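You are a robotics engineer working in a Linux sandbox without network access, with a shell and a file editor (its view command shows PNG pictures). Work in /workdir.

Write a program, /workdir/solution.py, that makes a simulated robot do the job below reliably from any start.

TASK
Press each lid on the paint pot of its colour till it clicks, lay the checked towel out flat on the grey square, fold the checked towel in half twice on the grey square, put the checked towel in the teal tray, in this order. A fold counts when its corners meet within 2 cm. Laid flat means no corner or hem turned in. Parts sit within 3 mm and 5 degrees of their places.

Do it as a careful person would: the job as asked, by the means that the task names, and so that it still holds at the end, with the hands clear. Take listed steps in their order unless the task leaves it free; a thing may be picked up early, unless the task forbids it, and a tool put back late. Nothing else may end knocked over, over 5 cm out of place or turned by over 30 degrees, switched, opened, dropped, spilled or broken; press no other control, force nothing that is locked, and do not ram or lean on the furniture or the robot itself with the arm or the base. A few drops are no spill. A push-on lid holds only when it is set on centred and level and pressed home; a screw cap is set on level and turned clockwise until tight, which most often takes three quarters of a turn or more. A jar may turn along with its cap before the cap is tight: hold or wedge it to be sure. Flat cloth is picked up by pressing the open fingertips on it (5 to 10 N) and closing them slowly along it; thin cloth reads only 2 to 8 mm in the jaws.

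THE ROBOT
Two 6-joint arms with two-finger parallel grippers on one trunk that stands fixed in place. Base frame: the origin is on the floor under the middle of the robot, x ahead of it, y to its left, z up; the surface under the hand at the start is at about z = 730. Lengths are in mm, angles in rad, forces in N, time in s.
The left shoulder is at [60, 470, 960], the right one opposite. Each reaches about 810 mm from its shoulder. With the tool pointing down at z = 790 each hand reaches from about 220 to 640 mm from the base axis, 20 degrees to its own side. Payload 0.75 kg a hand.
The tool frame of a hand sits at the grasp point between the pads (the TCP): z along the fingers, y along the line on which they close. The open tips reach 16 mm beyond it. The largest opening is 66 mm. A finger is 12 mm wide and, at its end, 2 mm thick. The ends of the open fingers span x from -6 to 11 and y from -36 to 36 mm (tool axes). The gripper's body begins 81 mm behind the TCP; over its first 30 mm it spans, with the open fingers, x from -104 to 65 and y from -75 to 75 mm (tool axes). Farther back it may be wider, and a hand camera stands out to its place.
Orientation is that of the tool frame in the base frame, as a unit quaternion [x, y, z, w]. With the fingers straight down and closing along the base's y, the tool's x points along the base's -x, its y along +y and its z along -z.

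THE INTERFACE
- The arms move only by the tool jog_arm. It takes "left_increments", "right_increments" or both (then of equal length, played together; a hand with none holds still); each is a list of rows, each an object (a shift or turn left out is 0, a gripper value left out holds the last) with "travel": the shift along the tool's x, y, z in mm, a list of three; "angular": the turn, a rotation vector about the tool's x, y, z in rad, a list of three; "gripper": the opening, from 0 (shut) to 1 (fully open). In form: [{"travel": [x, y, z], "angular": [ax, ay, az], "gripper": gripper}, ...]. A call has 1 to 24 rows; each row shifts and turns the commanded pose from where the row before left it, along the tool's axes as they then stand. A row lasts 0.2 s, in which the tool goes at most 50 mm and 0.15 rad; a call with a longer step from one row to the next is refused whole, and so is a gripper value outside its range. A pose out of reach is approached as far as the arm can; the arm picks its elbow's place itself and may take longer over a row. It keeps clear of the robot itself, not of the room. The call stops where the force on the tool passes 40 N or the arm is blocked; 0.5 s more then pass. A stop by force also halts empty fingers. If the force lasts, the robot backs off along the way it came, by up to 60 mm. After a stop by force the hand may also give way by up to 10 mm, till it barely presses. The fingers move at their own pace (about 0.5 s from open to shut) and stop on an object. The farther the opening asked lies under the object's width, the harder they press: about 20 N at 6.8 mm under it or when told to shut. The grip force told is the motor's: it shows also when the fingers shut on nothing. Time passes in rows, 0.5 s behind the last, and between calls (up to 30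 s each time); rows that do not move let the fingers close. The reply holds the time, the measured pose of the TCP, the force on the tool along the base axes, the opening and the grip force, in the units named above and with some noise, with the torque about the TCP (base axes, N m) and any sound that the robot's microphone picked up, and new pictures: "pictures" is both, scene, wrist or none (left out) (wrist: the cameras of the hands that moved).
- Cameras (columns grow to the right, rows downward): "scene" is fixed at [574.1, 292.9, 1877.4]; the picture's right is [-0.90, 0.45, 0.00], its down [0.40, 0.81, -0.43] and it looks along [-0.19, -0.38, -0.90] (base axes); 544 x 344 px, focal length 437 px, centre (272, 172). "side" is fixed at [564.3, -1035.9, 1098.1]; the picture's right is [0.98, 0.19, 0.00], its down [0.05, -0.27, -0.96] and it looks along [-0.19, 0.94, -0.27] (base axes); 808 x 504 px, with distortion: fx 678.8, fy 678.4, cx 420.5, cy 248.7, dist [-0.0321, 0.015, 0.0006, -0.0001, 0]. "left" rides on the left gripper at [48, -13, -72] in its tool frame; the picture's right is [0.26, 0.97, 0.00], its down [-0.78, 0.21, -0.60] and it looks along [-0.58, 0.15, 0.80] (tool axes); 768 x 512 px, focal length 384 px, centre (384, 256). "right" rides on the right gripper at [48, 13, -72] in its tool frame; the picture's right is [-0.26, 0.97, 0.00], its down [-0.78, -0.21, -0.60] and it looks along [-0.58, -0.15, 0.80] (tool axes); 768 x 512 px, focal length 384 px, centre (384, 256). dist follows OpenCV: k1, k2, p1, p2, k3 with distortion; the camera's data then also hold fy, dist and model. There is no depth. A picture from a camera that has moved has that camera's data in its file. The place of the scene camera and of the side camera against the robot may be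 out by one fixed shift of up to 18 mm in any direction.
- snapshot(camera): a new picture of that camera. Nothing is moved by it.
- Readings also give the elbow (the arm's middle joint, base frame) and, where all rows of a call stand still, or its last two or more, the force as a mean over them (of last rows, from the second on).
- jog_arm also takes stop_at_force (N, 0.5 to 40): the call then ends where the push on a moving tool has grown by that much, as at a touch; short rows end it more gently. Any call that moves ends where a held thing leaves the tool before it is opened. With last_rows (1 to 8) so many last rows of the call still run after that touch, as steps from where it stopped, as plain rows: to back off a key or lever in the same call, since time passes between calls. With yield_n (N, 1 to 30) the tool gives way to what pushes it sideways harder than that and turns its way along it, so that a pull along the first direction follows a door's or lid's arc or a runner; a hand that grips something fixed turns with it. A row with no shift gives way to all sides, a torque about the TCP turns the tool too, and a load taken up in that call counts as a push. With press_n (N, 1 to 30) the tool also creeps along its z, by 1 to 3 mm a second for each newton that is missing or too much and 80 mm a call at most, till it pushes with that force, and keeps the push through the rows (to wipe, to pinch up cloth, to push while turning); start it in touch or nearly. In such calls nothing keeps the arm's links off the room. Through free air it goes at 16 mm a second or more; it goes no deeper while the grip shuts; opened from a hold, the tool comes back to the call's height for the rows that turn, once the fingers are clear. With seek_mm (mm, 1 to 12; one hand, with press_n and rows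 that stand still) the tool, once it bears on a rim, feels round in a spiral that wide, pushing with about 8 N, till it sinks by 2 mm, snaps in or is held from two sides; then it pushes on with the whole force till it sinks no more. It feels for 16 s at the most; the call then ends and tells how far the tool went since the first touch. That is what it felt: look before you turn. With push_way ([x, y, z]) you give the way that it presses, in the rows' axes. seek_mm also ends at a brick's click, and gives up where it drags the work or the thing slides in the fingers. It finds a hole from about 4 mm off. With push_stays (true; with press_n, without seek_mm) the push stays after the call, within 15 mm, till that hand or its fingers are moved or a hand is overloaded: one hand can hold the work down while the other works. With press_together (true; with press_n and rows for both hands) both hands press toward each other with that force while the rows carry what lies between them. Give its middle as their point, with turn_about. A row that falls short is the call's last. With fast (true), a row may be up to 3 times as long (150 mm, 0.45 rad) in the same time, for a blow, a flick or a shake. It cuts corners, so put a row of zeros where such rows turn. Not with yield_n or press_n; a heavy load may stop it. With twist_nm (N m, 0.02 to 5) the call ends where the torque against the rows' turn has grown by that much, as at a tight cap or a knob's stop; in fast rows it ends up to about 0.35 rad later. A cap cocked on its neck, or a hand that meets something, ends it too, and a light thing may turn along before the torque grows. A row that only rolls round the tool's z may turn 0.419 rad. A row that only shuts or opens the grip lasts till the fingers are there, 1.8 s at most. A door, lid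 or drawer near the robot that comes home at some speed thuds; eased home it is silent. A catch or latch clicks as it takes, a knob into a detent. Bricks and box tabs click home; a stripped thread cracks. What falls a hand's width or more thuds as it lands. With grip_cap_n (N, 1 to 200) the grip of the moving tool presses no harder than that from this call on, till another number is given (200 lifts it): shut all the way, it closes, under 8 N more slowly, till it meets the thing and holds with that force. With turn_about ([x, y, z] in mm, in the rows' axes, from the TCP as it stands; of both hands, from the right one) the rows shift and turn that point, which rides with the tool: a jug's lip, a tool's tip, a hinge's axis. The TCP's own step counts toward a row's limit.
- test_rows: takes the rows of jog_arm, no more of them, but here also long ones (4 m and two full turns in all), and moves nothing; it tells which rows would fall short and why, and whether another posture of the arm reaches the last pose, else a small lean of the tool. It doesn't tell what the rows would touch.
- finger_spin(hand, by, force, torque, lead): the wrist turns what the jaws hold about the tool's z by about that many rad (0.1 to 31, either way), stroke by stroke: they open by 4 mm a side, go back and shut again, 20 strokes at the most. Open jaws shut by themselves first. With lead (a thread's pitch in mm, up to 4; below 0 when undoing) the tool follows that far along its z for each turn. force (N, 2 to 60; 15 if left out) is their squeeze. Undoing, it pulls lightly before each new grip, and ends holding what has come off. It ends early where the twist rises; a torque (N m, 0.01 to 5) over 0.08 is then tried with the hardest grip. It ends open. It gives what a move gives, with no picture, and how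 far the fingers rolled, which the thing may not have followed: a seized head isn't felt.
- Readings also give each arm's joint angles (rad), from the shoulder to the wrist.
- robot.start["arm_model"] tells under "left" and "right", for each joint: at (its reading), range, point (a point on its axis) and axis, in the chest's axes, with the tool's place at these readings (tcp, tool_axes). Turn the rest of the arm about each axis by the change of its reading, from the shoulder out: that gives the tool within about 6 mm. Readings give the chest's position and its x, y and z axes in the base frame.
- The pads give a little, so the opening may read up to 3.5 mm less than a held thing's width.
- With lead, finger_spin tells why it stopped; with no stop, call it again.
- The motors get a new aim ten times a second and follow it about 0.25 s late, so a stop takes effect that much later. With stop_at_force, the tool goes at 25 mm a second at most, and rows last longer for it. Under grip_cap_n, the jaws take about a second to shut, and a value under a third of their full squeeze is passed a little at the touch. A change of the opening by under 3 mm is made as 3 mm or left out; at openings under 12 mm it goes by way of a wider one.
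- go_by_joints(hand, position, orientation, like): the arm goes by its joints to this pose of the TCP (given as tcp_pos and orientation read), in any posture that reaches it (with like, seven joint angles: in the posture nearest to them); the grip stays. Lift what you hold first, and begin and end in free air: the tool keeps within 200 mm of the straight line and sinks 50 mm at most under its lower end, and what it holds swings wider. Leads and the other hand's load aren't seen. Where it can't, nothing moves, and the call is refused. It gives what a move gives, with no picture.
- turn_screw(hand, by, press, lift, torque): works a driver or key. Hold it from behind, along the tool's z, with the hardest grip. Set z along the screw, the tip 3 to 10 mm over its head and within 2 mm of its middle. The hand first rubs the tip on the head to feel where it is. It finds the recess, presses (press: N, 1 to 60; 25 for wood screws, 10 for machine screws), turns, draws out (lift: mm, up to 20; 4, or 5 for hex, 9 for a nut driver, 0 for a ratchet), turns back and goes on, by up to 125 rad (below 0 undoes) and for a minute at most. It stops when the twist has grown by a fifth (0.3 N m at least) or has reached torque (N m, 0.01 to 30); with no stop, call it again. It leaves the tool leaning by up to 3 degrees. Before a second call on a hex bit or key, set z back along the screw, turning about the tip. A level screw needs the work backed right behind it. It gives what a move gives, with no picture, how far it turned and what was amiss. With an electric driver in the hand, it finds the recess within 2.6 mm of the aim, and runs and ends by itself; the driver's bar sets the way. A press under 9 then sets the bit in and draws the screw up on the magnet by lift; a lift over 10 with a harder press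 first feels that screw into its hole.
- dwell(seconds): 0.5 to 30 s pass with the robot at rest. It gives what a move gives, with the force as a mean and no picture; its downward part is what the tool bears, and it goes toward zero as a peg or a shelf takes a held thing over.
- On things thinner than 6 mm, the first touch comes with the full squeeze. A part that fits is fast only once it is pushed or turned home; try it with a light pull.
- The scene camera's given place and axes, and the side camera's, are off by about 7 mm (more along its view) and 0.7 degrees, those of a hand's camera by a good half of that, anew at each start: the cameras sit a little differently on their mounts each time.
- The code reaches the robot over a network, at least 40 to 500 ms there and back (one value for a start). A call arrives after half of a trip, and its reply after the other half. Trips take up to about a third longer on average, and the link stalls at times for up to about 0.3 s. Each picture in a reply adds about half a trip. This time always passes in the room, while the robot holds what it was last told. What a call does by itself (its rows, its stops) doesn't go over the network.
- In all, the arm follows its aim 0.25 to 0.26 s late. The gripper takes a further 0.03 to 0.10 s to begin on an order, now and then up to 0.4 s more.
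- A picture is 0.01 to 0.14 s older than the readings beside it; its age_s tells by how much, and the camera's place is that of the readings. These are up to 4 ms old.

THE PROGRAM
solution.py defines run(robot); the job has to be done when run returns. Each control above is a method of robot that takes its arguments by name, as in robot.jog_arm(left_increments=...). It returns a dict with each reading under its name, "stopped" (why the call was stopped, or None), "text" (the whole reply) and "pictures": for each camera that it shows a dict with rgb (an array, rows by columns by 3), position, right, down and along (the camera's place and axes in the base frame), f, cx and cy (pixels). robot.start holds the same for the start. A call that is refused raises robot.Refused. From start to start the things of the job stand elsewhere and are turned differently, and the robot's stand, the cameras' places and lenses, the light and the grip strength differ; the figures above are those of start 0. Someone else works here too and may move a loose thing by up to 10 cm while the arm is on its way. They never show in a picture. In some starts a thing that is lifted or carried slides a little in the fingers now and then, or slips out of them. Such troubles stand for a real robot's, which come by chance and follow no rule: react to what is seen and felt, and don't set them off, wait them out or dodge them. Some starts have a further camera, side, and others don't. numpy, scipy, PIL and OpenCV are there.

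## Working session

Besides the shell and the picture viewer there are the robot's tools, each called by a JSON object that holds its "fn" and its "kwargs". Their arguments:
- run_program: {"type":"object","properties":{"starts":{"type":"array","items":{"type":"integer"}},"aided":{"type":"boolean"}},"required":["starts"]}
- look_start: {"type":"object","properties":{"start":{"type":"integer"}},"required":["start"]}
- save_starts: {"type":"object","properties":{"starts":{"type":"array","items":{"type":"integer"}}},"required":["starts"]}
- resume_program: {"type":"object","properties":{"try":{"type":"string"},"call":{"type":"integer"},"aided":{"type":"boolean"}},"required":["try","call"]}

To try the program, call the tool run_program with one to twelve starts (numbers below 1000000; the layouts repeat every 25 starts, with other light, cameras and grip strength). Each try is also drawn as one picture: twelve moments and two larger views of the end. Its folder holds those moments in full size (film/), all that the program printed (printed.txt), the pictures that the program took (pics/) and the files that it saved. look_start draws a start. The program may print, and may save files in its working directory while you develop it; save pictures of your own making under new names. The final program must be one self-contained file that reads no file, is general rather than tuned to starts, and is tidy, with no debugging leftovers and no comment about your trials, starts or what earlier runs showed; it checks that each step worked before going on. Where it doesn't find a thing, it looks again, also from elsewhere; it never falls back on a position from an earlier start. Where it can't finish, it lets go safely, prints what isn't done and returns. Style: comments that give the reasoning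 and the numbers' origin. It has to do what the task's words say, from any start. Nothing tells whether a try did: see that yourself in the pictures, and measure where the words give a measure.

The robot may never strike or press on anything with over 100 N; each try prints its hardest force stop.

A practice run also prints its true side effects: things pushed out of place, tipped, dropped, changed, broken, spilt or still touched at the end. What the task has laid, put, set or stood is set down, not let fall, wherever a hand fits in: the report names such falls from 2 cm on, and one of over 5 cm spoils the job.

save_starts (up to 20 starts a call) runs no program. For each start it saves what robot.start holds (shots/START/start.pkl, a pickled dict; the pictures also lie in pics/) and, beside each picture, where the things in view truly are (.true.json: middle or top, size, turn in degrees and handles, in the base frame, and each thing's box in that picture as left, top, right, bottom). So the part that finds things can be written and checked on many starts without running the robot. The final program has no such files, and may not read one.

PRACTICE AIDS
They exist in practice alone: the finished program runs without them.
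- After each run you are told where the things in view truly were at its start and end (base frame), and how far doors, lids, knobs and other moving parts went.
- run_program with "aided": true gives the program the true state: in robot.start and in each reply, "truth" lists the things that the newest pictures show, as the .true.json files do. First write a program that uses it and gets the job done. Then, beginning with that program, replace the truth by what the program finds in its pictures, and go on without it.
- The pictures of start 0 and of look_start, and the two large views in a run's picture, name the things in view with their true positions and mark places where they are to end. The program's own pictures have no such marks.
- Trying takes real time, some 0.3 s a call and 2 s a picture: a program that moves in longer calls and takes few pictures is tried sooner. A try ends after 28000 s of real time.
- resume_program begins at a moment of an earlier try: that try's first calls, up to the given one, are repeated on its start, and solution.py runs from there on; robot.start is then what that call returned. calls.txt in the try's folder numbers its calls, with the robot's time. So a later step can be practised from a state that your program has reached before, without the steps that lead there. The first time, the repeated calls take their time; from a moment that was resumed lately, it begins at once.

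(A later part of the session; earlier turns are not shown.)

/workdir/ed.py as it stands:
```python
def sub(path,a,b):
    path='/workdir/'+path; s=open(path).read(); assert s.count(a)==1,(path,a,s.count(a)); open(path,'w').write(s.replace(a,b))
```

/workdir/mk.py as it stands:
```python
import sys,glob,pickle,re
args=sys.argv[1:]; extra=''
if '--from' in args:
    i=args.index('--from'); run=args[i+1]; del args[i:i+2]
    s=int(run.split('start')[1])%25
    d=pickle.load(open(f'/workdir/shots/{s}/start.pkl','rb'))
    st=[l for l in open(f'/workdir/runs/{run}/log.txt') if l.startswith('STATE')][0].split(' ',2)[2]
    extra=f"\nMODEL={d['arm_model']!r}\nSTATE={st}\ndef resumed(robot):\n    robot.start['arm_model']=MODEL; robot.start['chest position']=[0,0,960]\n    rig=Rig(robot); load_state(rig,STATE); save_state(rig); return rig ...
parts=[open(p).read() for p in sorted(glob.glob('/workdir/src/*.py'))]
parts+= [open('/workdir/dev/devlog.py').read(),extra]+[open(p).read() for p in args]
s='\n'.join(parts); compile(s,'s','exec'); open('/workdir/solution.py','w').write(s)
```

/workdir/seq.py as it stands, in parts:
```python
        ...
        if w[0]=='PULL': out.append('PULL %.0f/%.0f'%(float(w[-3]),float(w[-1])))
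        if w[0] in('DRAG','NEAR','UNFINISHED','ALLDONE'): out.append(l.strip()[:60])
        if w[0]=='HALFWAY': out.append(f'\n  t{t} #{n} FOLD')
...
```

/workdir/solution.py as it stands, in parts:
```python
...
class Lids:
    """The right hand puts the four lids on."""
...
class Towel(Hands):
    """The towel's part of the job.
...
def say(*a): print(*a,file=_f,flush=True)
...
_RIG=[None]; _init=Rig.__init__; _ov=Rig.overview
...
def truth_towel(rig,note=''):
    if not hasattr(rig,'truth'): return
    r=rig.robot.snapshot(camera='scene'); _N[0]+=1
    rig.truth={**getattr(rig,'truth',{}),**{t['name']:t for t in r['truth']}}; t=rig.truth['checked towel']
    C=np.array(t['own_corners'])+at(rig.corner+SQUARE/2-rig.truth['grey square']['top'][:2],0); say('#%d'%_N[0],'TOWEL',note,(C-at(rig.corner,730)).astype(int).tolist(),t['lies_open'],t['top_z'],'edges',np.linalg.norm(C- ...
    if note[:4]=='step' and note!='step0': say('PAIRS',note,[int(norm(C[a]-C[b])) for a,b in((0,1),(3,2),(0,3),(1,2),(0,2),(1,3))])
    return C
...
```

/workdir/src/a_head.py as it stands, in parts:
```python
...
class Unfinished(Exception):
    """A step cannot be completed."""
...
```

```bash
cd /workdir && cat src/f_clothsee.py src/f_clothsee2.py src/f_tray.py
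```

```text
# ---------------------------------------------------------------- seeing the towel

TOWEL = vec(275.0, 395.0)
CLOTH_Z = TABLE + 2  # the top of one layer
CELL = 1.5  # of the towel's map


def stripes_in(rgb, white):
    """The towel's red checks: more red than green, but as much blue as green, unlike wood or paint."""
    red, green, blue = np.moveaxis(np.log((rgb + 2) / white), -1, 0)
    return (red - green > 0.1) & (abs(green - blue) < 0.3 * (red - green) + 0.06) & (red > -1.5)


def disc(radius):
    size = 2 * int(round(radius / CELL)) + 1
    return cv2.getStructuringElement(cv2.MORPH_ELLIPSE, (size, size))


def morph(mask, operation, radius):
    return cv2.morphologyEx(mask.astype(np.uint8), operation, disc(radius)) > 0


def line_through(points):
    """The line that fits points best, as its normal and its offset."""
    line = cv2.fitLine(points.astype(np.float32), cv2.DIST_L1, 0, 0.01, 0.01).ravel()
    return across(line[:2]), across(line[:2]) @ line[2:]


def crossing(*lines):
    return np.linalg.lstsq(*zip(*lines))[0]


class Tip(namedtuple("Tip", "point inward angle")):
    """A convex corner of the outline, which may well be just a fold."""

    @property
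    def error(self):
        """A rank below that of any corner that the stripes prove; the squarer, the better."""
        return 8 + abs(self.angle - 80) / 15


class Outline:
    """The towel's outline on the counter: what is cloth in all the views that show it."""

    def __init__(self, views, corner, tray):
        self.low, high = corner + (-70, -470), corner + SQUARE + (15, 15)
        self.cells = View.cells(self.low, high, CELL, CLOTH_Z)
        place = self.cells[..., :2] - corner
        self.dark = np.all((place > 5) & (place < SQUARE - 5), 2) | (tray.outside(self.cells) < -10)  # the ground
        self.seen, self.stripes, bare = (np.zeros(self.dark.shape, bool) for _ in range(3))
        self.redness = np.zeros(self.dark.shape)
        for view in views:
            view.classes = view.classes or self.classify(view)
            cloth, stripes, seen, redness = view.classes
            self.redness = np.where(self.seen, self.redness, redness)
            self.seen |= seen
            self.stripes |= stripes
            bare |= seen & ~cloth
        labels, count = ndimage.label(morph(self.seen & ~bare, cv2.MORPH_OPEN, 3))
        red = np.bincount(labels[self.stripes], minlength=count + 2)[1:]
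        self.found = red.max() * CELL ** 2 > 300
        self.mask = ndimage.binary_fill_holes(labels == 1 + red.argmax()) & self.found
        self.area = self.mask.sum() * CELL ** 2
        self.points = self.cells[self.mask][:, :2]
        self.edge = self.trace_edge() if self.found else np.zeros((0, 2))

    def classify(self, view):
        """Which cells a view shows as cloth, as stripe, and at all.

        The towel's white is warmer than the square's grey by 0.2 in log(red / blue), in shadow too,
        and than the tray by more. From the white counter it hardly differs: there the stripes must tell.
        """
        rgb = view.sample(cv2.GaussianBlur(view.rgb.astype(np.float32), (0, 0), 0.7), self.cells) + 2
        rays = self.cells - view.position
        seen = (view.sample(view.free, self.cells) > 0.99) & (-rays[..., 2] > 0.5 * np.linalg.norm(rays, axis=2))
        stripes = morph(stripes_in(rgb, view.white) & seen, cv2.MORPH_OPEN, 1.5)
        checks = morph(stripes, cv2.MORPH_CLOSE, 24)
        between = checks & ~morph(stripes, cv2.MORPH_DILATE, 3) & seen
        if between.sum() < 30:
            return stripes, stripes, seen, 0.0
        warmth, level = np.log(rgb[..., 0] / rgb[..., 2]), rgb[..., 0]
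        warm = (warmth > np.median(warmth[between]) - 0.1) & (level > 0.3 * np.median(level[between]))
        near = morph(checks, cv2.MORPH_DILATE, 45)
        redness = np.log(rgb[..., 0] / rgb[..., 1])
        redness = (redness - np.median(redness[between])) * (stripes_in(rgb, view.white) | self.dark)
        return np.where(self.dark, warm & near, morph(checks, cv2.MORPH_DILATE, 5)) & seen, stripes, seen, redness

    def trace_edge(self):
        """The outline as points 1 mm apart, anticlockwise."""
        contours, _ = cv2.findContours(self.mask.astype(np.uint8), cv2.RETR_EXTERNAL, cv2.CHAIN_APPROX_NONE)
        edge = self.low + CELL * max(contours, key=len)[:, 0, ::-1]
        edge = ndimage.gaussian_filter1d(edge, 1.5, axis=0, mode="wrap")
        length = np.r_[0, np.cumsum(np.linalg.norm(np.diff(edge, axis=0), axis=1))]
        edge = np.column_stack([np.interp(np.arange(0, length[-1]), length, edge[:, k]) for k in (0, 1)])
        return edge if cv2.contourArea(edge.astype(np.float32), True) > 0 else edge[::-1]

    def value(self, image, points):
        index = np.round((np.asarray(points)[..., :2] - self.low) / CELL).astype(int)
        index = np.clip(index, 0, np.array(image.shape) - 1)
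        return image[index[..., 0], index[..., 1]]

    def covers(self, points):
        return self.value(self.mask, points)

    @cached_property
    def checks(self):
        return Checks(self)

    def beyond(self, ignore):
        """A point just past the longest stretch where the towel runs out of the views, or None.

        Stretches near the points to ignore are left out.
        """
        unseen = morph(~self.seen, cv2.MORPH_OPEN, 3)
        border = self.mask & morph(unseen, cv2.MORPH_DILATE, 7)
        for point in ignore:
            border &= np.linalg.norm(self.cells[..., :2] - point[:2], axis=2) > 150
        labels, count = ndimage.label(border)
        if not count:
            return None
        longest = labels == 1 + np.bincount(labels.ravel())[1:].argmax()
        return self.cells[morph(longest, cv2.MORPH_DILATE, 90) & unseen][:, :2].mean(0)

    def tips(self, span=35):
        """The outline's convex corners, where they are in full view."""
        if len(self.edge) < 4 * span:
            return []
        back, ahead = (np.roll(self.edge, k, 0) - self.edge for k in (span, -span))
        first = np.degrees(np.arctan2(ahead[:, 1], ahead[:, 0]))
        angle = (np.degrees(np.arctan2(back[:, 1], back[:, 0])) - first) % 360
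        sharpest = (angle == ndimage.minimum_filter1d(angle, span, mode="wrap")) & (angle < 140)
        clear = morph(self.seen, cv2.MORPH_ERODE, 6)
        return [Tip(self.edge[k], heading(first[k] + angle[k] / 2), angle[k])
                for k in np.flatnonzero(sharpest) if self.value(clear, self.edge[k])]

    def handles(self):
        """The true corners, and the tips that are not among them."""
        corners = self.checks.corners
        return corners + [tip for tip in self.tips() if all(norm(tip.point - corner.point) > 25 for corner in corners)]

    def quadrangle(self):
        """Four lines fitted to the outline: their corners, and how far the outline strays from corners and lines.

        The corners run anticlockwise and begin with a long side.
        """
        corners = cv2.boxPoints(cv2.minAreaRect(self.edge.astype(np.float32))).astype(float)
        if cv2.contourArea(corners.astype(np.float32), True) < 0:
            corners = corners[::-1]
        if norm(corners[1] - corners[0]) < norm(corners[2] - corners[1]):
            corners = np.roll(corners, 1, 0)
        sides = np.roll(corners, -1, 0) - corners
        nearest = np.argmin([(self.edge - c) @ across(unit(side)) for c, side in zip(corners, sides)], 0)
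        lines, wave = [], 0.0
        for k, (corner, side) in enumerate(zip(corners, sides)):
            share = (self.edge - corner) @ side / (side @ side)
            points = self.edge[(nearest == k) & (abs(share - 0.5) < 0.5 - 25 / norm(side))]
            if len(points) < 10:
                return corners, np.inf, np.inf
            lines.append(line_through(points))
            wave = max(wave, abs(points @ lines[-1][0] - lines[-1][1]).max())
        corners = np.array([crossing(lines[k - 1], lines[k]) for k in range(4)])
        return corners, max(self.dent(corner) for corner in corners), wave

    def dent(self, corner):
        return np.linalg.norm(self.edge - corner, axis=1).min()

    def bent_corners(self):
        """Of a towel that is spread out: where a corner should be by the hems next to it, the way inward, and its dent.

        A flat corner falls short of that place by under 10 mm, one that is turned in by 13 or more.
        """
        corners, bent = self.quadrangle()[0], []
        for k, corner in enumerate(corners):
            ways = [unit(corners[other] - corner) for other in (k - 1, k - 3)]
            hems = [self.edge[(abs((self.edge - corner) @ way - 85) < 40) & (abs((self.edge - corner) @ across(way)) < 30)]
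                    for way in ways]
            point = crossing(*map(line_through, hems)) if min(map(len, hems)) > 10 else corner
            if self.dent(point) > 11:
                bent.append((point, unit(sum(ways)), self.dent(point)))
        return bent
# ---------------------------------------------------------------- reading the towel's checks

PITCH = 39.5
# How far the stripes run on past their last crossing, at the one end or the other. At the short hems this
# differs from the long ones: so the stripes tell a corner from a fold, and a corner's two hems apart.
AT_SHORT_HEM, AT_LONG_HEM = vec(7.2, 34), vec(14.7, 24.5)


class Corner(namedtuple("Corner", "point along side hem error")):
    """A true corner of the towel, with the directions of its long and its short hem.

    hem holds a point for each stripe as far as the long hem lies open; error is by how much the margins are off.
    """

    @property
    def inward(self):
        return unit(self.along + self.side)


class Checks:
    """The crossings of the stripes in a map of the towel, and what they tell of its top layer."""

    def __init__(self, outline):
        self.outline = outline
        # log(red / green) is 0 for the white, 0.16 for a stripe and 0.9 for a crossing, in sun and shadow alike.
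        redness = ndimage.gaussian_filter(outline.redness * morph(outline.mask, cv2.MORPH_DILATE, 4), 0.7)
        self.stripes = redness > 0.08
        labels, count = ndimage.label(redness > 0.45)
        large = 1 + np.flatnonzero(np.bincount(labels.ravel(), minlength=count + 1)[1:] * CELL ** 2 > 20)
        self.points = outline.low + CELL * np.reshape(ndimage.center_of_mass(redness, labels, large), (-1, 2))
        self.links = [[other for other in self.points if self.linked(point, other)] for point in self.points]

    def linked(self, first, second):
        """Whether a stripe, straight or a little bowed, joins two crossings."""
        step, share = second - first, np.linspace(0.15, 0.85, 15)[:, None]
        return 22 < norm(step) < 48 and any(
            self.outline.value(self.stripes, first + share * (step + bow * (1 - share) * across(step))).all()
            for bow in (0, -0.3, 0.3))

    def nearest(self, point):
        return np.linalg.norm(self.points - point, axis=1).argmin()

    def row(self, point, way):
        """The crossings from point on along one stripe."""
        row = [point]
        while len(row) < 10:
            ahead = [other for other in self.links[self.nearest(row[-1])] if unit(other - row[-1]) @ way > 0.93]
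            if not ahead:
                break
            way = unit(ahead[0] - row[-1])
            row.append(ahead[0])
        return np.array(row)

    def margin(self, point, way):
        """How far the stripe runs on from a crossing; very far if its end is hidden."""
        path = point + np.outer(np.arange(0, 46, 0.5), way)
        band = self.outline.value(self.stripes, path[:, None] + np.outer((-2, 0, 2), across(way))).any(1)
        end = np.r_[band, False].argmin() / 2
        return end if self.outline.value(self.outline.seen, point + (end + 4) * way) else 99.0

    def hem(self, point, along, side):
        """The ends of the stripes along a long hem, as far as these go on ending alike."""
        row = self.row(point, along)
        ways = [-side] + [across(unit(step)) * np.sign(along @ across(side)) for step in np.diff(row, axis=0)]
        margins = np.array([self.margin(*pair) for pair in zip(row, ways)])
        count = 1 + np.flatnonzero(abs(margins - margins[0]) < 7).max()
        return (row + margins[0] * np.array(ways))[:count]

    @cached_property
    def corners(self):
        """The true corners that lie open on the counter, the surest first."""
        found = []
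        for point, links in zip(self.points, self.links):
            for first, second in permutations(links, 2):
                along, side = unit(first - point), unit(second - point)
                if abs(along @ side) > 0.35:
                    continue
                short, long = (vec(self.margin(point, -way), self.margin(other, -way))
                               for way, other in ((along, second), (side, first)))
                error = sum(abs(margins[:, None] - true).mean(0).min()
                            for margins, true in ((short, AT_SHORT_HEM), (long, AT_LONG_HEM)))
                tip = point - short.mean() * along - long.mean() * side
                outside = [tip + length * a - 12 * b for a, b in permutations((along, side)) for length in (0, 15, 30)]
                if error < 7 and not self.outline.covers(outside).any():
                    found.append(Corner(tip, along, side, self.hem(point, along, side), error))
        found.sort(key=lambda corner: corner.error - 9 * (len(corner.hem) > 7))  # a short hem has only 7 stripes
        return [corner for k, corner in enumerate(found)
                if all(norm(corner.point - other.point) > 25 for other in found[:k])]

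    def on_top(self, corner):
        """Whether a corner's long hem is seen to run on over other cloth."""
        return self.outline.covers(corner.hem - 14 * corner.side).any()

    def whole_hems(self):
        """The long hems that lie open from corner to corner, each as its right and its left end."""
        hems = []
        for corner in self.corners:
            if len(corner.hem) >= 9:
                way = unit(corner.hem[-1] - corner.hem[-3])
                end = corner.hem[-1] + way * (TOWEL[1] - norm(corner.hem[0] - corner.point) - PITCH * (len(corner.hem) - 1))
                ends = [other for other in self.corners + [tip for tip in self.outline.tips() if tip.angle > 55]
                        if norm(other.point - end) < 22]
                if ends and all(norm(corner.point - other.point) > 25 for hem in hems for other in hem):
                    hems.append(sorted((corner, ends[0]), key=lambda tip: tip.point[1]))
        return hems

    def diagonals(self):
        """If all four corners show: the shorter and the longer diagonal, each as its right and its left end."""
        ends = self.corners + [end for hem in self.whole_hems() for end in hem if not isinstance(end, Corner)]
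        if len(ends) != 4:
            return []
        middle = np.mean([end.point for end in ends], 0)
        ends.sort(key=lambda end: bearing(end.point - middle))
        return sorted((sorted(ends[k::2], key=lambda end: end.point[1]) for k in (0, 1)),
                      key=lambda pair: norm(pair[1].point - pair[0].point))

    def phase(self, middle, side):
        """How far the flat towel's middle stripe lies to that side of its long middle line, which passes middle."""
        votes = 0.0
        for point in self.points[abs((self.points - middle) @ side) < PITCH / 2]:
            ahead, behind = (self.margin(self.row(point, way)[-1], way) for way in (side, -side))
            votes += (behind - ahead) * (max(ahead, behind) < 32)
        return np.sign(votes) * np.ptp(AT_LONG_HEM) / 2

    def off_middle(self, point, side, phase):
        """How far the flat towel at point is to that side of its middle line, if that is within half a pitch."""
        aside, along = np.array([side, across(side)]) @ (self.points - point).T
        offs = wrap(phase - aside, PITCH)[(abs(along) < 45) & (abs(aside) < 100)]
        return np.median(offs) if len(offs) else 0.0
# ---------------------------------------------------------------- seeing the tray

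TRAY, TRAY_RIM, TRAY_FLOOR = vec(215.0, 280.0), 25.0, 4.0  # its size, and heights over the counter


class Tray(namedtuple("Tray", "middle way")):
    """The tray's middle, and the direction of its length towards the left."""

    def outside(self, points):
        """How far points lie outside the rim; negative inside it."""
        return np.max(abs((points[..., :2] - self.middle) @ np.array([across(self.way), self.way]).T) - TRAY / 2, -1)


def find_tray(view, corner):
    """The tray, or None; corner is the square's as this view has it.

    The rim's rectangle is placed to take in most teal and least else, so part of the tray may be hidden.
    """
    cell, low = 3.0, corner + (-60, -560)
    rgb, seen = view.from_above(low, corner + (SILL - 20, SQUARE[1]), cell, TABLE + TRAY_RIM - 5)  # the sill hides more
    hue, chroma = hue_chroma(rgb, view.white)
    teal = (abs(wrap(hue - 190)) < 16) & (chroma > 0.3 * (rgb / view.white).max(2)) & seen
    votes = (teal - 0.5 * (seen & ~teal)).astype(np.float32)
    offsets = cell * (np.indices((121, 121)).transpose(1, 2, 0) - 60)
    best = 0.25 * TRAY.prod() / cell ** 2, None
    for angle in range(0, 180, 2):
        way = heading(angle)
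        inside = (abs(offsets @ way) < TRAY[1] / 2) & (abs(offsets @ across(way)) < TRAY[0] / 2)
        score = cv2.filter2D(votes, -1, inside.astype(np.float32), borderType=cv2.BORDER_CONSTANT)
        if score.max() > best[0]:
            best = score.max(), Tray(low + cell * vec(*np.unravel_index(score.argmax(), score.shape)), way)
    return best[1]
```

```bash
cd /workdir && ls -d runs/07[0-9]* | sed 's/.*runs.//' | awk -F_start '{a[$1]=a[$1]" "$2"("$2%25")"} END{for(k in a)print k,a[k]}' | sort; cat > dev/full.py <<'EOF'
CAP=1250
_tr=trace
def trace(rig,rows,reply,options):
    _tr(rig,rows,reply,options); rig.t=reply['time_s']
_sp=Towel.spread
def sp(self,o):
    if self.rig.t>CAP: raise Unfinished('time cap')
    _sp(self,o)
Towel.spread=sp
_lr=Lids.run
def lr(self):
    try: _lr(self)
    except Unfinished as e: say('LIDS FAILED',e); print('LIDS FAILED',e)
Lids.run=lr
_run=run
def run(robot):
    _run(robot); say('ALLDONE',_RIG[0].t); print('t',_RIG[0].t); truth_towel(_RIG[0],'step3')
EOF
python3 - <<'EOF'
from ed import sub
sub('seq.py',"if w[0] in('DRAG','NEAR','UNFINISHED','ALLDONE')","if w[0] in('DRAG','NEAR','UNFINISHED','ALLDONE','SWEEP','FLIP','WEDGED','BODY','LIDS')")
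EOF
python3 mk.py dev/full.py && python3 -m pyflakes solution.py 2>&1 | head; cat src/a_head.py src/b_arm.py
```

```text
070  0(0) 1(1) 12(12) 17(17) 19(19) 2(2) 23(23) 24(24) 7(7) 8(8)
071  3(3)
072  3(3)
073  3(3)
074  0(0) 1(1) 12(12) 17(17) 19(19) 2(2) 23(23) 24(24) 7(7) 8(8)
075  100(0) 102(2) 103(3) 105(5) 107(7) 108(8) 112(12) 114(14) 117(17) 119(19) 123(23) 124(24)
076  103(3)
077  103(3)
078  103(3)
079  125(0) 126(1) 127(2) 129(4) 132(7) 133(8) 137(12) 140(15) 142(17) 144(19) 146(21) 148(23)
python3.13: No module named pyflakes
"""Lids onto the paint pots; towel laid flat, folded twice and put in the tray.

Lengths are in mm and angles in degrees unless a name says otherwise. A hand's
pose is the point between its fingertips and the tool's axes, both as they
truly are: each arm is first calibrated on the grid of the grey square.
"""
from collections import namedtuple
from functools import cached_property
from itertools import permutations, product

import cv2
import numpy as np
from scipy import ndimage
from scipy.optimize import least_squares
from scipy.spatial.transform import Rotation

TABLE = 730.0
UP = np.array([0.0, 0.0, 1.0])
TIP = 16.0  # the fingertips lie this far beyond the TCP
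OPEN = 66.0  # the widest opening

# Sizes of the things, measured in the pictures.
SQUARE = np.array([500.0, 560.0])  # the grey square, along x and y
GRID = 50.0  # the pitch of its grid ...
GRID_START = np.array([35.0, 40.0])  # ... and its first lines, from the near right corner


class Unfinished(Exception):
    """A step cannot be completed."""


# ---------------------------------------------------------------- geometry

def vec(*values):
    return np.array(values, float)


def at(xy, z):
    return vec(xy[0], xy[1], z)


def norm(v):
    return float(np.linalg.norm(v))


def unit(v):
    return np.asarray(v, float) / max(norm(v), 1e-9)


def across(v):
    """The plane vector v turned a quarter turn to the left."""
    return vec(-v[1], v[0])


def bearing(v):
    return float(np.degrees(np.arctan2(v[1], v[0])))


def heading(angle):
    return vec(np.cos(np.radians(angle)), np.sin(np.radians(angle)))


def wrap(value, period=360.0):
    return (value + period / 2) % period - period / 2


def turn(rotvec):
    return Rotation.from_rotvec(rotvec).as_matrix()


def rotvec(matrix):
    return Rotation.from_matrix(matrix).as_rotvec()


def tool(yaw, lean=0.0, towards=None):
    """Tool axes with the hand camera facing yaw and the tips swung out by lean.

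    The tips swing towards yaw unless told otherwise, which keeps both at one height.
    """
    axis = -across(heading(yaw if towards is None else towards))
    return (turn(at(axis, 0) * np.radians(lean)) @ turn(UP * np.radians(yaw))
            @ np.diag([-1.0, 1.0, -1.0]))


def tilt_and_yaw(axes):
    """Tool axes split into a turn about a level axis (x and y, rad) and the yaw of the upright hand."""
    axis = np.cross(-UP, axes[:, 2])
    tilt = unit(axis) * np.arctan2(norm(axis), -axes[2, 2])
    return tilt[:2], bearing(-(turn(-tilt) @ axes)[:2, 0])


def white_of(pixels):
    """The colour of white under this light: the mean of the brighter, nearly grey pixels."""
    pixels = pixels.reshape(-1, 3)
    level = pixels.mean(1)
    greyish = (np.ptp(pixels, axis=1) < 0.22 * level) & (pixels.max(1) < 252)
    if greyish.sum() < 50:
        return np.full(3, 200.0)
    pixels, level = pixels[greyish], level[greyish]
    return pixels[level >= np.percentile(level, 70)].mean(0)


class View:
    """A picture with its camera's pose."""

    def __init__(self, picture):
        self.rgb = np.asarray(picture["rgb"])
        self.f = float(picture["f"])
        self.centre = vec(picture["cx"], picture["cy"]) - 0.5  # pixel middles are whole numbers here
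        self.position = np.array(picture["position"], float)
        self.axes = np.column_stack([picture["right"], picture["down"], picture["along"]]).astype(float)
        self.free = np.ones(self.rgb.shape[:2], bool)  # pixels that the robot does not hide
        self.white = white_of(self.rgb[::4, ::4].astype(np.float32))
        self.classes = None  # what it shows of the towel, once worked out

    def project(self, points):
        local = (np.asarray(points, float) - self.position) @ self.axes
        return local[..., :2] / np.maximum(local[..., 2:], 1e-3) * self.f + self.centre

    def hide(self, hulls):
        """Mark what lies behind the convex hulls of these sets of points as not seen."""
        hidden = np.zeros(self.free.shape, np.uint8)
        for hull in hulls:
            local = (hull - self.position) @ self.axes
            edges = np.concatenate([local + (other - local) * t for other in local for t in np.linspace(0, 1, 9)])
            edges = edges[edges[:, 2] > 4]  # the part in front of the lens
            if len(edges):
                outline = edges[:, :2] / edges[:, 2:] * self.f + self.centre
                cv2.fillConvexPoly(hidden, cv2.convexHull(outline.astype(np.int32)), 1)
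        self.free &= hidden == 0

    def rays(self, pixels):
        plane = (np.asarray(pixels, float) - self.centre) / self.f
        return np.concatenate([plane, np.ones_like(plane[..., :1])], -1) @ self.axes.T

    def on_plane(self, pixels, z):
        rays = self.rays(pixels)
        return self.position[:2] + rays[..., :2] * (z - self.position[2]) / np.minimum(rays[..., 2:], -1e-3)

    def pixels(self):
        rows, cols = np.indices(self.rgb.shape[:2])
        return np.dstack([cols, rows])

    @staticmethod
    def cells(low, high, cell, z):
        """Points of the plane z between two corners, indexed [x, y]."""
        x, y = np.meshgrid(np.arange(low[0], high[0], cell), np.arange(low[1], high[1], cell), indexing="ij")
        return np.dstack([x, y, np.full_like(x, z)])

    def sample(self, image, points):
        """An image of this view's size at the pixels of points; 0 outside."""
        uv = np.clip(self.project(points), -9, 9999).astype(np.float32)
        return cv2.remap(np.asarray(image, np.float32), uv if uv.ndim == 3 else uv[None], None, cv2.INTER_LINEAR)

    def from_above(self, low, high, cell=1.0, z=TABLE):
        """The plane z between two corners, and which of its cells are seen."""
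        points = self.cells(low, high, cell, z)
        return self.sample(self.rgb, points), self.sample(self.free, points) > 0.99

# ---------------------------------------------------------------- the arms

JOINTS = [0, 1, 3, 4, 5, 6]  # the third of the seven readings belongs to no joint
# How far off the calibration's unknowns are likely to be: six joint zeros, the
# hand camera's turn and shift on its mount, and the shift of the whole arm.
SPREAD = np.r_[np.radians([1.5, 0.5, 0.6, 3, 2.5, 3]), np.radians([0.4] * 3), [4.0] * 3, 15, 15, 1.5]
# How far each joint trails its command, measured by stepping it to and fro.
FRICTION = np.radians([0.1, 0.3, 0.38, 0.15, 0.18, 0.1])
# From shoulder to wrist the links are 606 mm long. Short of 580 the elbow keeps
# enough bend to be steered, and short of 550 enough for fine work.
STRETCH, EASY_STRETCH = 580.0, 550.0
ROLL = 160.0  # the hand turns half a turn either way from the arm's bearing; this leaves a margin


class Arm:
    """One arm's kinematics, and the errors that lie between its readings and the truth."""

    def __init__(self, name, start):
        model = start["arm_model"][name]
        chest = np.array(start["chest position"], float)
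        self.name = name
        self.axis = np.array([unit(model["axis"][j]) for j in JOINTS])
        self.point = np.array([model["point"][j] for j in JOINTS]) + chest
        self.zero = np.array([model["at"][j] for j in JOINTS])
        self.range = np.array([model["range"][j] for j in JOINTS])
        self.tcp = np.array(model["tcp"]) + chest
        self.axes = Rotation.from_matrix(model["tool_axes"]).as_matrix()
        self.shoulder = self.point[1]
        self.error = np.zeros(len(SPREAD))
        self.sightings = []
        self.lead = np.zeros(6)  # by how much each joint's command is ahead of the joint
        self.update(start)

    def update(self, reply):
        self.read_tcp = np.array(reply[self.name + "_tcp_pos"], float)
        self.read_axes = Rotation.from_quat(reply[self.name + "_orientation"]).as_matrix()
        self.joints = np.array(reply[self.name + "_joint angles"], float)[JOINTS]
        self.elbow = np.array(reply[self.name + "_elbow"], float)
        self.width = reply[self.name + "_gripper_width"]
        self.squeeze = reply[self.name + "_grip_force"]
        self.force = np.array(reply[self.name + "_ft_force"], float)

    def forward(self, joints):
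        """The TCP, the tool's axes and the Jacobian at these joint angles."""
        spin, shift, axes, points = np.eye(3), np.zeros(3), [], []
        steps = turn(self.axis * (joints - self.zero)[:, None])
        for axis, point, step in zip(self.axis, self.point, steps):
            axes.append(spin @ axis)
            points.append(spin @ point + shift)
            shift = shift + spin @ (point - step @ point)
            spin = spin @ step
        tcp = spin @ self.tcp + shift
        return tcp, spin @ self.axes, np.vstack([np.cross(axes, tcp - np.array(points)).T, np.transpose(axes)])

    def inverse(self, tcp, axes):
        """Joint angles for a pose, elbow up, or None where it is out of reach."""
        way = tcp - 200 * axes[:, 2] - self.shoulder  # the wrist lies 200 mm behind the TCP
        waist = np.arctan2(way[1], way[0])
        roll = np.radians(wrap(bearing(axes[:2, 1]) - 90 - np.degrees(waist)))
        joints = vec(waist * self.axis[0, 2], 0.4, 1.7, 0, 1.0, roll * -self.axis[0, 2])
        weight = np.repeat([1.0, 200.0], 3)
        for _ in range(40):
            here, here_axes, jacobian = self.forward(joints)
            miss = np.r_[tcp - here, rotvec(axes @ here_axes.T)] * weight
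            if norm(miss) < 0.02:
                inside = np.all((joints > self.range[:, 0]) & (joints < self.range[:, 1]))
                return joints if inside else None
            jacobian = jacobian * weight[:, None]
            step = np.linalg.solve(jacobian.T @ jacobian + 4 * np.eye(6), jacobian.T @ miss)
            joints = joints + step * min(1.0, 0.4 / np.abs(step).max())
        return None

    def correction(self, joints, error=None):
        """The turn and shift that take a read pose to the true one at these joint angles."""
        error = self.error if error is None else error
        tcp, axes, _ = self.forward(joints)
        true_tcp, true_axes, _ = self.forward(joints + error[:6])
        spin = true_axes @ axes.T
        return spin, true_tcp + error[12:] - spin @ tcp

    def pose(self):
        spin, shift = self.correction(self.joints)
        axes = spin @ self.read_axes
        return spin @ self.read_tcp + shift + TIP * axes[:, 2], axes

    @property
    def tip(self):
        return self.pose()[0]

    def as_read(self, tip, axes):
        """What TCP and axes will read when the hand truly has this pose."""
        tcp = tip - TIP * axes[:, 2]
        joints = self.inverse(tcp - self.error[12:], axes)
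        spin, shift = self.correction(self.joints if joints is None else joints - self.error[:6])
        return spin.T @ (tcp - shift), spin.T @ axes

    def with_lead(self, poses):
        """The commands for a run of read poses: each joint is led by its friction, the way it is to go."""
        commands, last = [], None
        for tcp, axes in poses:
            joints = self.inverse(tcp, axes)
            if joints is not None:
                # The shoulder's friction grows with its load, and so with the reach.
                friction = FRICTION + np.eye(6)[1] * np.radians(0.0017) * norm((tcp - self.shoulder)[:2])
                if last is not None:
                    # A very small turn takes up only part of the lead, so that it cannot overshoot by much.
                    self.lead = np.clip(self.lead + 4 * (joints - last), -friction, friction)
                last = joints
            twist = self.forward(self.joints if last is None else last)[2] @ self.lead
            commands.append((tcp + twist[:3], turn(twist[3:]) @ axes))
        return commands

    def stretch(self, tip, axes):
        return norm(tip - (200 + TIP) * axes[:, 2] - self.shoulder)

    def lean_for(self, tip, stretch=STRETCH):
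        """The least lean with which the arm reaches tip."""
        needed = [self.stretch(tip, tool(self.bearing(tip), lean)) for lean in range(71)]
        return next((lean for lean, s in enumerate(needed) if s < stretch), int(np.argmin(needed)))

    def eased(self, tcp, axes, stretch):
        """The pose leaned about the fingertips until it needs no more than this stretch: a straight elbow locks."""
        tip = tcp + TIP * axes[:, 2]
        outward = turn(at(-across(heading(self.bearing(tip))), 0) * np.radians(0.25))
        while stretch < self.stretch(tip, axes) > self.stretch(tip, outward @ axes):
            axes = outward @ axes
        return tip - TIP * axes[:, 2], axes

    def distance(self, points):
        return np.linalg.norm(points[..., :2] - self.shoulder[:2], axis=-1)

    def bearing(self, point):
        return bearing(np.asarray(point)[:2] - self.shoulder[:2])

    def reaching(self, tip, yaw=None):
        """A pose at tip, as upright as the reach allows and as near to yaw as the wrist's stops do."""
        towards = self.bearing(tip)
        roll = 0.0 if yaw is None else np.clip(wrap(yaw - towards), -ROLL, ROLL)
        return tip, tool(towards + roll, self.lean_for(tip), towards)

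    def ends(self, start, end):
        """Two poses as position, tilt and yaw (rad), the yaw going the long way if the wrist's stop is in the short."""
        (tilt, yaw), (end_tilt, end_yaw) = tilt_and_yaw(start[1]), tilt_and_yaw(end[1])
        change, swing = wrap(end_yaw - yaw), self.bearing(end[0]) - self.bearing(start[0])
        if abs(change - swing) > 15:
            change = wrap(end_yaw - self.bearing(end[0])) - wrap(yaw - self.bearing(start[0])) + swing
        return np.r_[start[0], tilt, np.radians(yaw)], np.r_[end[0], end_tilt, np.radians(yaw + change)]

    def camera(self, reading, error=None):
        """The hand camera's true position and axes, from the readings that came with a picture."""
        error = self.error if error is None else error
        joints, hand_axes, position, axes = reading
        spin, shift = self.correction(joints, error)
        return (spin @ (position + hand_axes @ error[9:12]) + shift,
                spin @ turn(hand_axes @ error[6:9]) @ axes)

    def hulls(self):
        """Sets of points whose convex hulls cover the fingers, the hand and the forearm."""
        tip, axes = self.pose()
        fingers = [[(x, side * (self.width / 2 + y), z - TIP) for z, xs, ys in FINGER for x in xs for y in ys]
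                   for side in (-1, 1)]
        ball = 55 * np.vstack([np.eye(3), -np.eye(3)])
        forearm = np.vstack([tip - (200 + TIP) * axes[:, 2] + ball, self.elbow + ball])
        return [tip + np.array(points) @ axes.T for points in fingers + [HULL]] + [forearm]

    def view(self, picture, other):
        """A hand camera's picture with its true pose, and its fingers and the other arm masked out."""
        view = View(picture)
        view.reading = (self.joints, self.read_axes, view.position, view.axes)
        view.position, view.axes = self.camera(view.reading)
        view.tip, view.hand_axes = self.pose()
        view.hide(self.hulls()[:2] + other.hulls())
        return view

    def calibrate(self, reading=None, position=None, axes=None):
        """Refit the errors, with one more sighting of where the camera truly was."""
        if reading is not None:
            self.sightings.append((reading, position, axes))

        def misses(scaled):
            out = [scaled]
            for reading, position, axes in self.sightings:
                model_position, model_axes = self.camera(reading, scaled * SPREAD)
                # The grid gives the camera to about 0.5 mm and 0.1 degrees.
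                out += [(model_position - position) / 0.5, np.degrees(rotvec(model_axes @ axes.T)) / 0.1]
            return np.concatenate(out)

        self.error = least_squares(misses, self.error / SPREAD, loss="soft_l1", f_scale=3.0).x * SPREAD


# The fingers widen from the tips to their roots: tool z, then the spans in x and y.
FINGER = [(17.5, (-7.5, 9), (-1.5, 4)), (-45, (-34, 36), (-1.5, 24)), (-80, (-34, 36), (-1.5, 40))]

# The hand's outermost points in tool axes, from the fingertips: the box on its
# bracket, the finger rail, the camera and the wrist.
HULL = np.array([(x, side * y, z) for side in (-1, 1) for xs, y, zs in (
    ((-110, -65), 25, (-100, -151)), ((-22, 22), 75, (-97, -127)), ((65,), 30, (-78, -104)),
    ((-35, 35), 35, (-160, -230))) for x in xs for z in zs])
# The room: the wall and its sill in x from the square's corner; the robot's own bench.
WALL, SILL, SILL_Z = 515.0, 462.0, 900.0
BENCH_X, BENCH_Z = 178.0, 832.0
OVER_ALL = 850.0  # fingertips at this height clear everything on the counter


class Rig:
    """Both arms, moved by their true poses."""

    def __init__(self, robot):
        self.robot = robot
        self.left, self.right = Arm("left", robot.start), Arm("right", robot.start)
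        self.corner = None  # the grey square's near right corner
        self.scene_corner = None  # the same, as the scene camera has it
        self.snaps = 0  # how many have been heard

    def jog(self, rows, **options):
        """Play rows, given for each arm, in calls of at most 24."""
        count = max(len(r) for r in rows.values())
        for first in range(0, count, 24):
            reply = self.robot.jog_arm(
                **{arm.name + "_increments": r[first:first + 24] for arm, r in rows.items()}, **options)
            self.left.update(reply)
            self.right.update(reply)
            self.snaps += any(line.startswith("heard") and ("snap" in line or "click" in line)
                              for line in reply["text"].splitlines())
            trace(self, rows, reply, options)
            if reply["stopped"]:
                for arm in rows:  # a stop sets the command to where the hand is
                    arm.lead = np.zeros(6)
                break
        return reply

    def move(self, paths, step=45.0, width=None, rest=0, **options):
        """Take each arm through its poses, starting from where it is read to be.

        The arms pass their n-th poses together; step is the most that a row of 0.2 s goes.
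        """
        paths = {arm: path if isinstance(path, list) else [path] for arm, path in paths.items()}
        legs = [dict(zip(paths, goals)) for goals in zip(*paths.values())]
        poses = {arm: [(arm.read_tcp, arm.read_axes)] for arm in paths}
        for leg in legs:
            self.extend(poses, {arm: arm.as_read(*goal) for arm, goal in leg.items()}, step, 0.13, STRETCH + 12)
        if len(legs) > 1 and any(arm.inverse(*pose) is None for arm in poses for pose in poses[arm]):
            # Rows are relative, so one that falls short would shift all later legs: start each afresh.
            for leg in legs:
                reply = self.move(leg, step, width, rest * (leg is legs[-1]), **options)
                if reply["stopped"]:
                    break
            return reply
        led = {arm: arm.with_lead(poses[arm]) for arm in paths}
        commands = {arm: led[arm][:1] for arm in paths}
        for goals in list(zip(*led.values()))[1:]:
            self.extend(commands, dict(zip(led, goals)), 49.9, 0.145, np.inf)  # the limits of a row
        rows = {arm: [{"travel": (axes.T @ (next_tcp - tcp)).tolist(), "angular": rotvec(axes.T @ next_axes).tolist()}
                      for (tcp, axes), (next_tcp, next_axes) in zip(path, path[1:])] + [{} for _ in range(rest)]
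                for arm, path in commands.items()}
        if width is not None:
            for arm_rows in rows.values():
                arm_rows[0]["gripper"] = width / OPEN
        return self.jog(rows, **options)

    @staticmethod
    def extend(paths, goals, step, radians, stretch):
        """Continue each arm's list of poses to its goal, all in the same number of even steps."""
        ends = {arm: arm.ends(path[-1], goals[arm]) for arm, path in paths.items()}
        count = int(max(np.ceil(max(norm((end - start)[:3]) / step, norm((end - start)[3:]) / radians, 0.5))
                        for start, end in ends.values()))
        while True:
            more = {arm: [arm.eased(x[:3], turn(at(x[3:5], 0)) @ tool(np.degrees(x[5])), stretch)
                          for x in np.linspace(start, end, count + 1)] for arm, (start, end) in ends.items()}
            if count > 200 or all(norm(rotvec(a[1].T @ b[1])) <= radians
                                  for path in more.values() for a, b in zip(path, path[1:])):
                break
            count += 1
        for arm, path in more.items():
            paths[arm] += path[1:]

    def settle(self, poses, within=2.0, degrees=1.0, tries=5, **options):
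        """Joint friction leaves a hand some mm short: ask for the rest until it is there."""
        for attempt in range(tries + 1):
            off = {}
            for arm, (tip, axes) in poses.items():
                here, here_axes = arm.pose()
                if norm(tip - here) > within or np.degrees(norm(rotvec(axes @ here_axes.T))) > degrees:
                    off[arm] = (tip, axes)
            if not off or attempt == tries:
                return not off
            self.move(off, step=20.0, **options)

    def room(self, arm, tip, axes):
        """By how many mm a pose is clear of the furniture and of the arm's own limits."""
        tcp = tip - TIP * axes[:, 2]
        joints = arm.inverse(tcp, axes)
        if joints is None:
            return -100.0
        x, _, z = (tip + HULL @ axes.T).T
        ahead = self.corner[0] + np.where(z > SILL_Z - 20, SILL, WALL) - x
        behind = np.maximum(x - BENCH_X, z - BENCH_Z) + 8  # the robot keeps off its bench by itself
        stops = np.minimum(joints - arm.range[:, 0], arm.range[:, 1] - joints)
        return min(ahead.min(), behind.min(), z.min() - 755,  # the tray's rim
                   600 - arm.stretch(tip, axes),
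                   2 * np.degrees(stops.min()), np.degrees(abs(joints[4])))  # a straight wrist cannot be steered

    def best_axes(self, arm, tip, options):
        """Of (cost, axes) options the cheapest that has room at tip and on the last 45 mm before it."""
        best, least = None, np.inf
        for cost, axes in sorted(options, key=lambda option: option[0]):
            if cost < least:
                room = min(self.room(arm, tip - back * axes[:, 2], axes) for back in (0, 45))
                cost += 6 * max(0.0, 14 - room) + 30 * max(0.0, 5 - room)
                cost += max(0.0, arm.stretch(tip, axes) - EASY_STRETCH)
                if cost < least:
                    best, least = axes, cost
        return best

    def level(self, arm, tip, yaw):
        """The most upright pose at tip with both fingertips at one height."""
        return tip, self.best_axes(arm, tip, [(abs(lean), tool(yaw, lean)) for lean in range(-45, 46, 3)])

    def press(self, arm, rows, force, **options):
        """Play rows while pushing straight down."""
        return self.jog({arm: rows}, press_n=force, push_way=(arm.pose()[1].T @ -UP).tolist(), **options)

    def travel(self, arm, tip, axes, height=OVER_ALL, **options):
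        """Go to a pose over the top of things, turning the hand only well away from sill and bench."""
        def stage(point):
            return vec(np.clip(point[0], 270, self.corner[0] + 300), point[1], max(point[2], height))

        here, here_axes = arm.pose()
        path = [(here - np.clip(height - here[2], 0, 45) * here_axes[:, 2], here_axes), (stage(here), here_axes),
                (stage(tip), axes), (tip, axes)]
        path = [pose for pose, before in zip(path, [(here, here_axes)] + path)
                if norm(pose[0] - before[0]) > 1 or pose[1] is not before[1]]
        return self.move({arm: path}, **options)

    def grip(self, arms, *widths, **options):
        return self.jog({arm: [{"gripper": w / OPEN} for w in widths] for arm in arms}, **options)

    def look(self, arm):
        """A picture from a hand at rest."""
        reply = self.jog({arm: [{}]}, pictures="wrist")
        return arm.view(reply["pictures"][arm.name], self.right if arm is self.left else self.left)

    def overview(self):
        """A picture from the scene camera, shifted to agree with the arms and with these masked out."""
        view = View(self.robot.snapshot(camera="scene")["pictures"]["scene"])
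        if self.scene_corner is not None:
            view.position += at(self.corner - self.scene_corner, 0)
            view.hide(self.left.hulls() + self.right.hulls())
        return view
```

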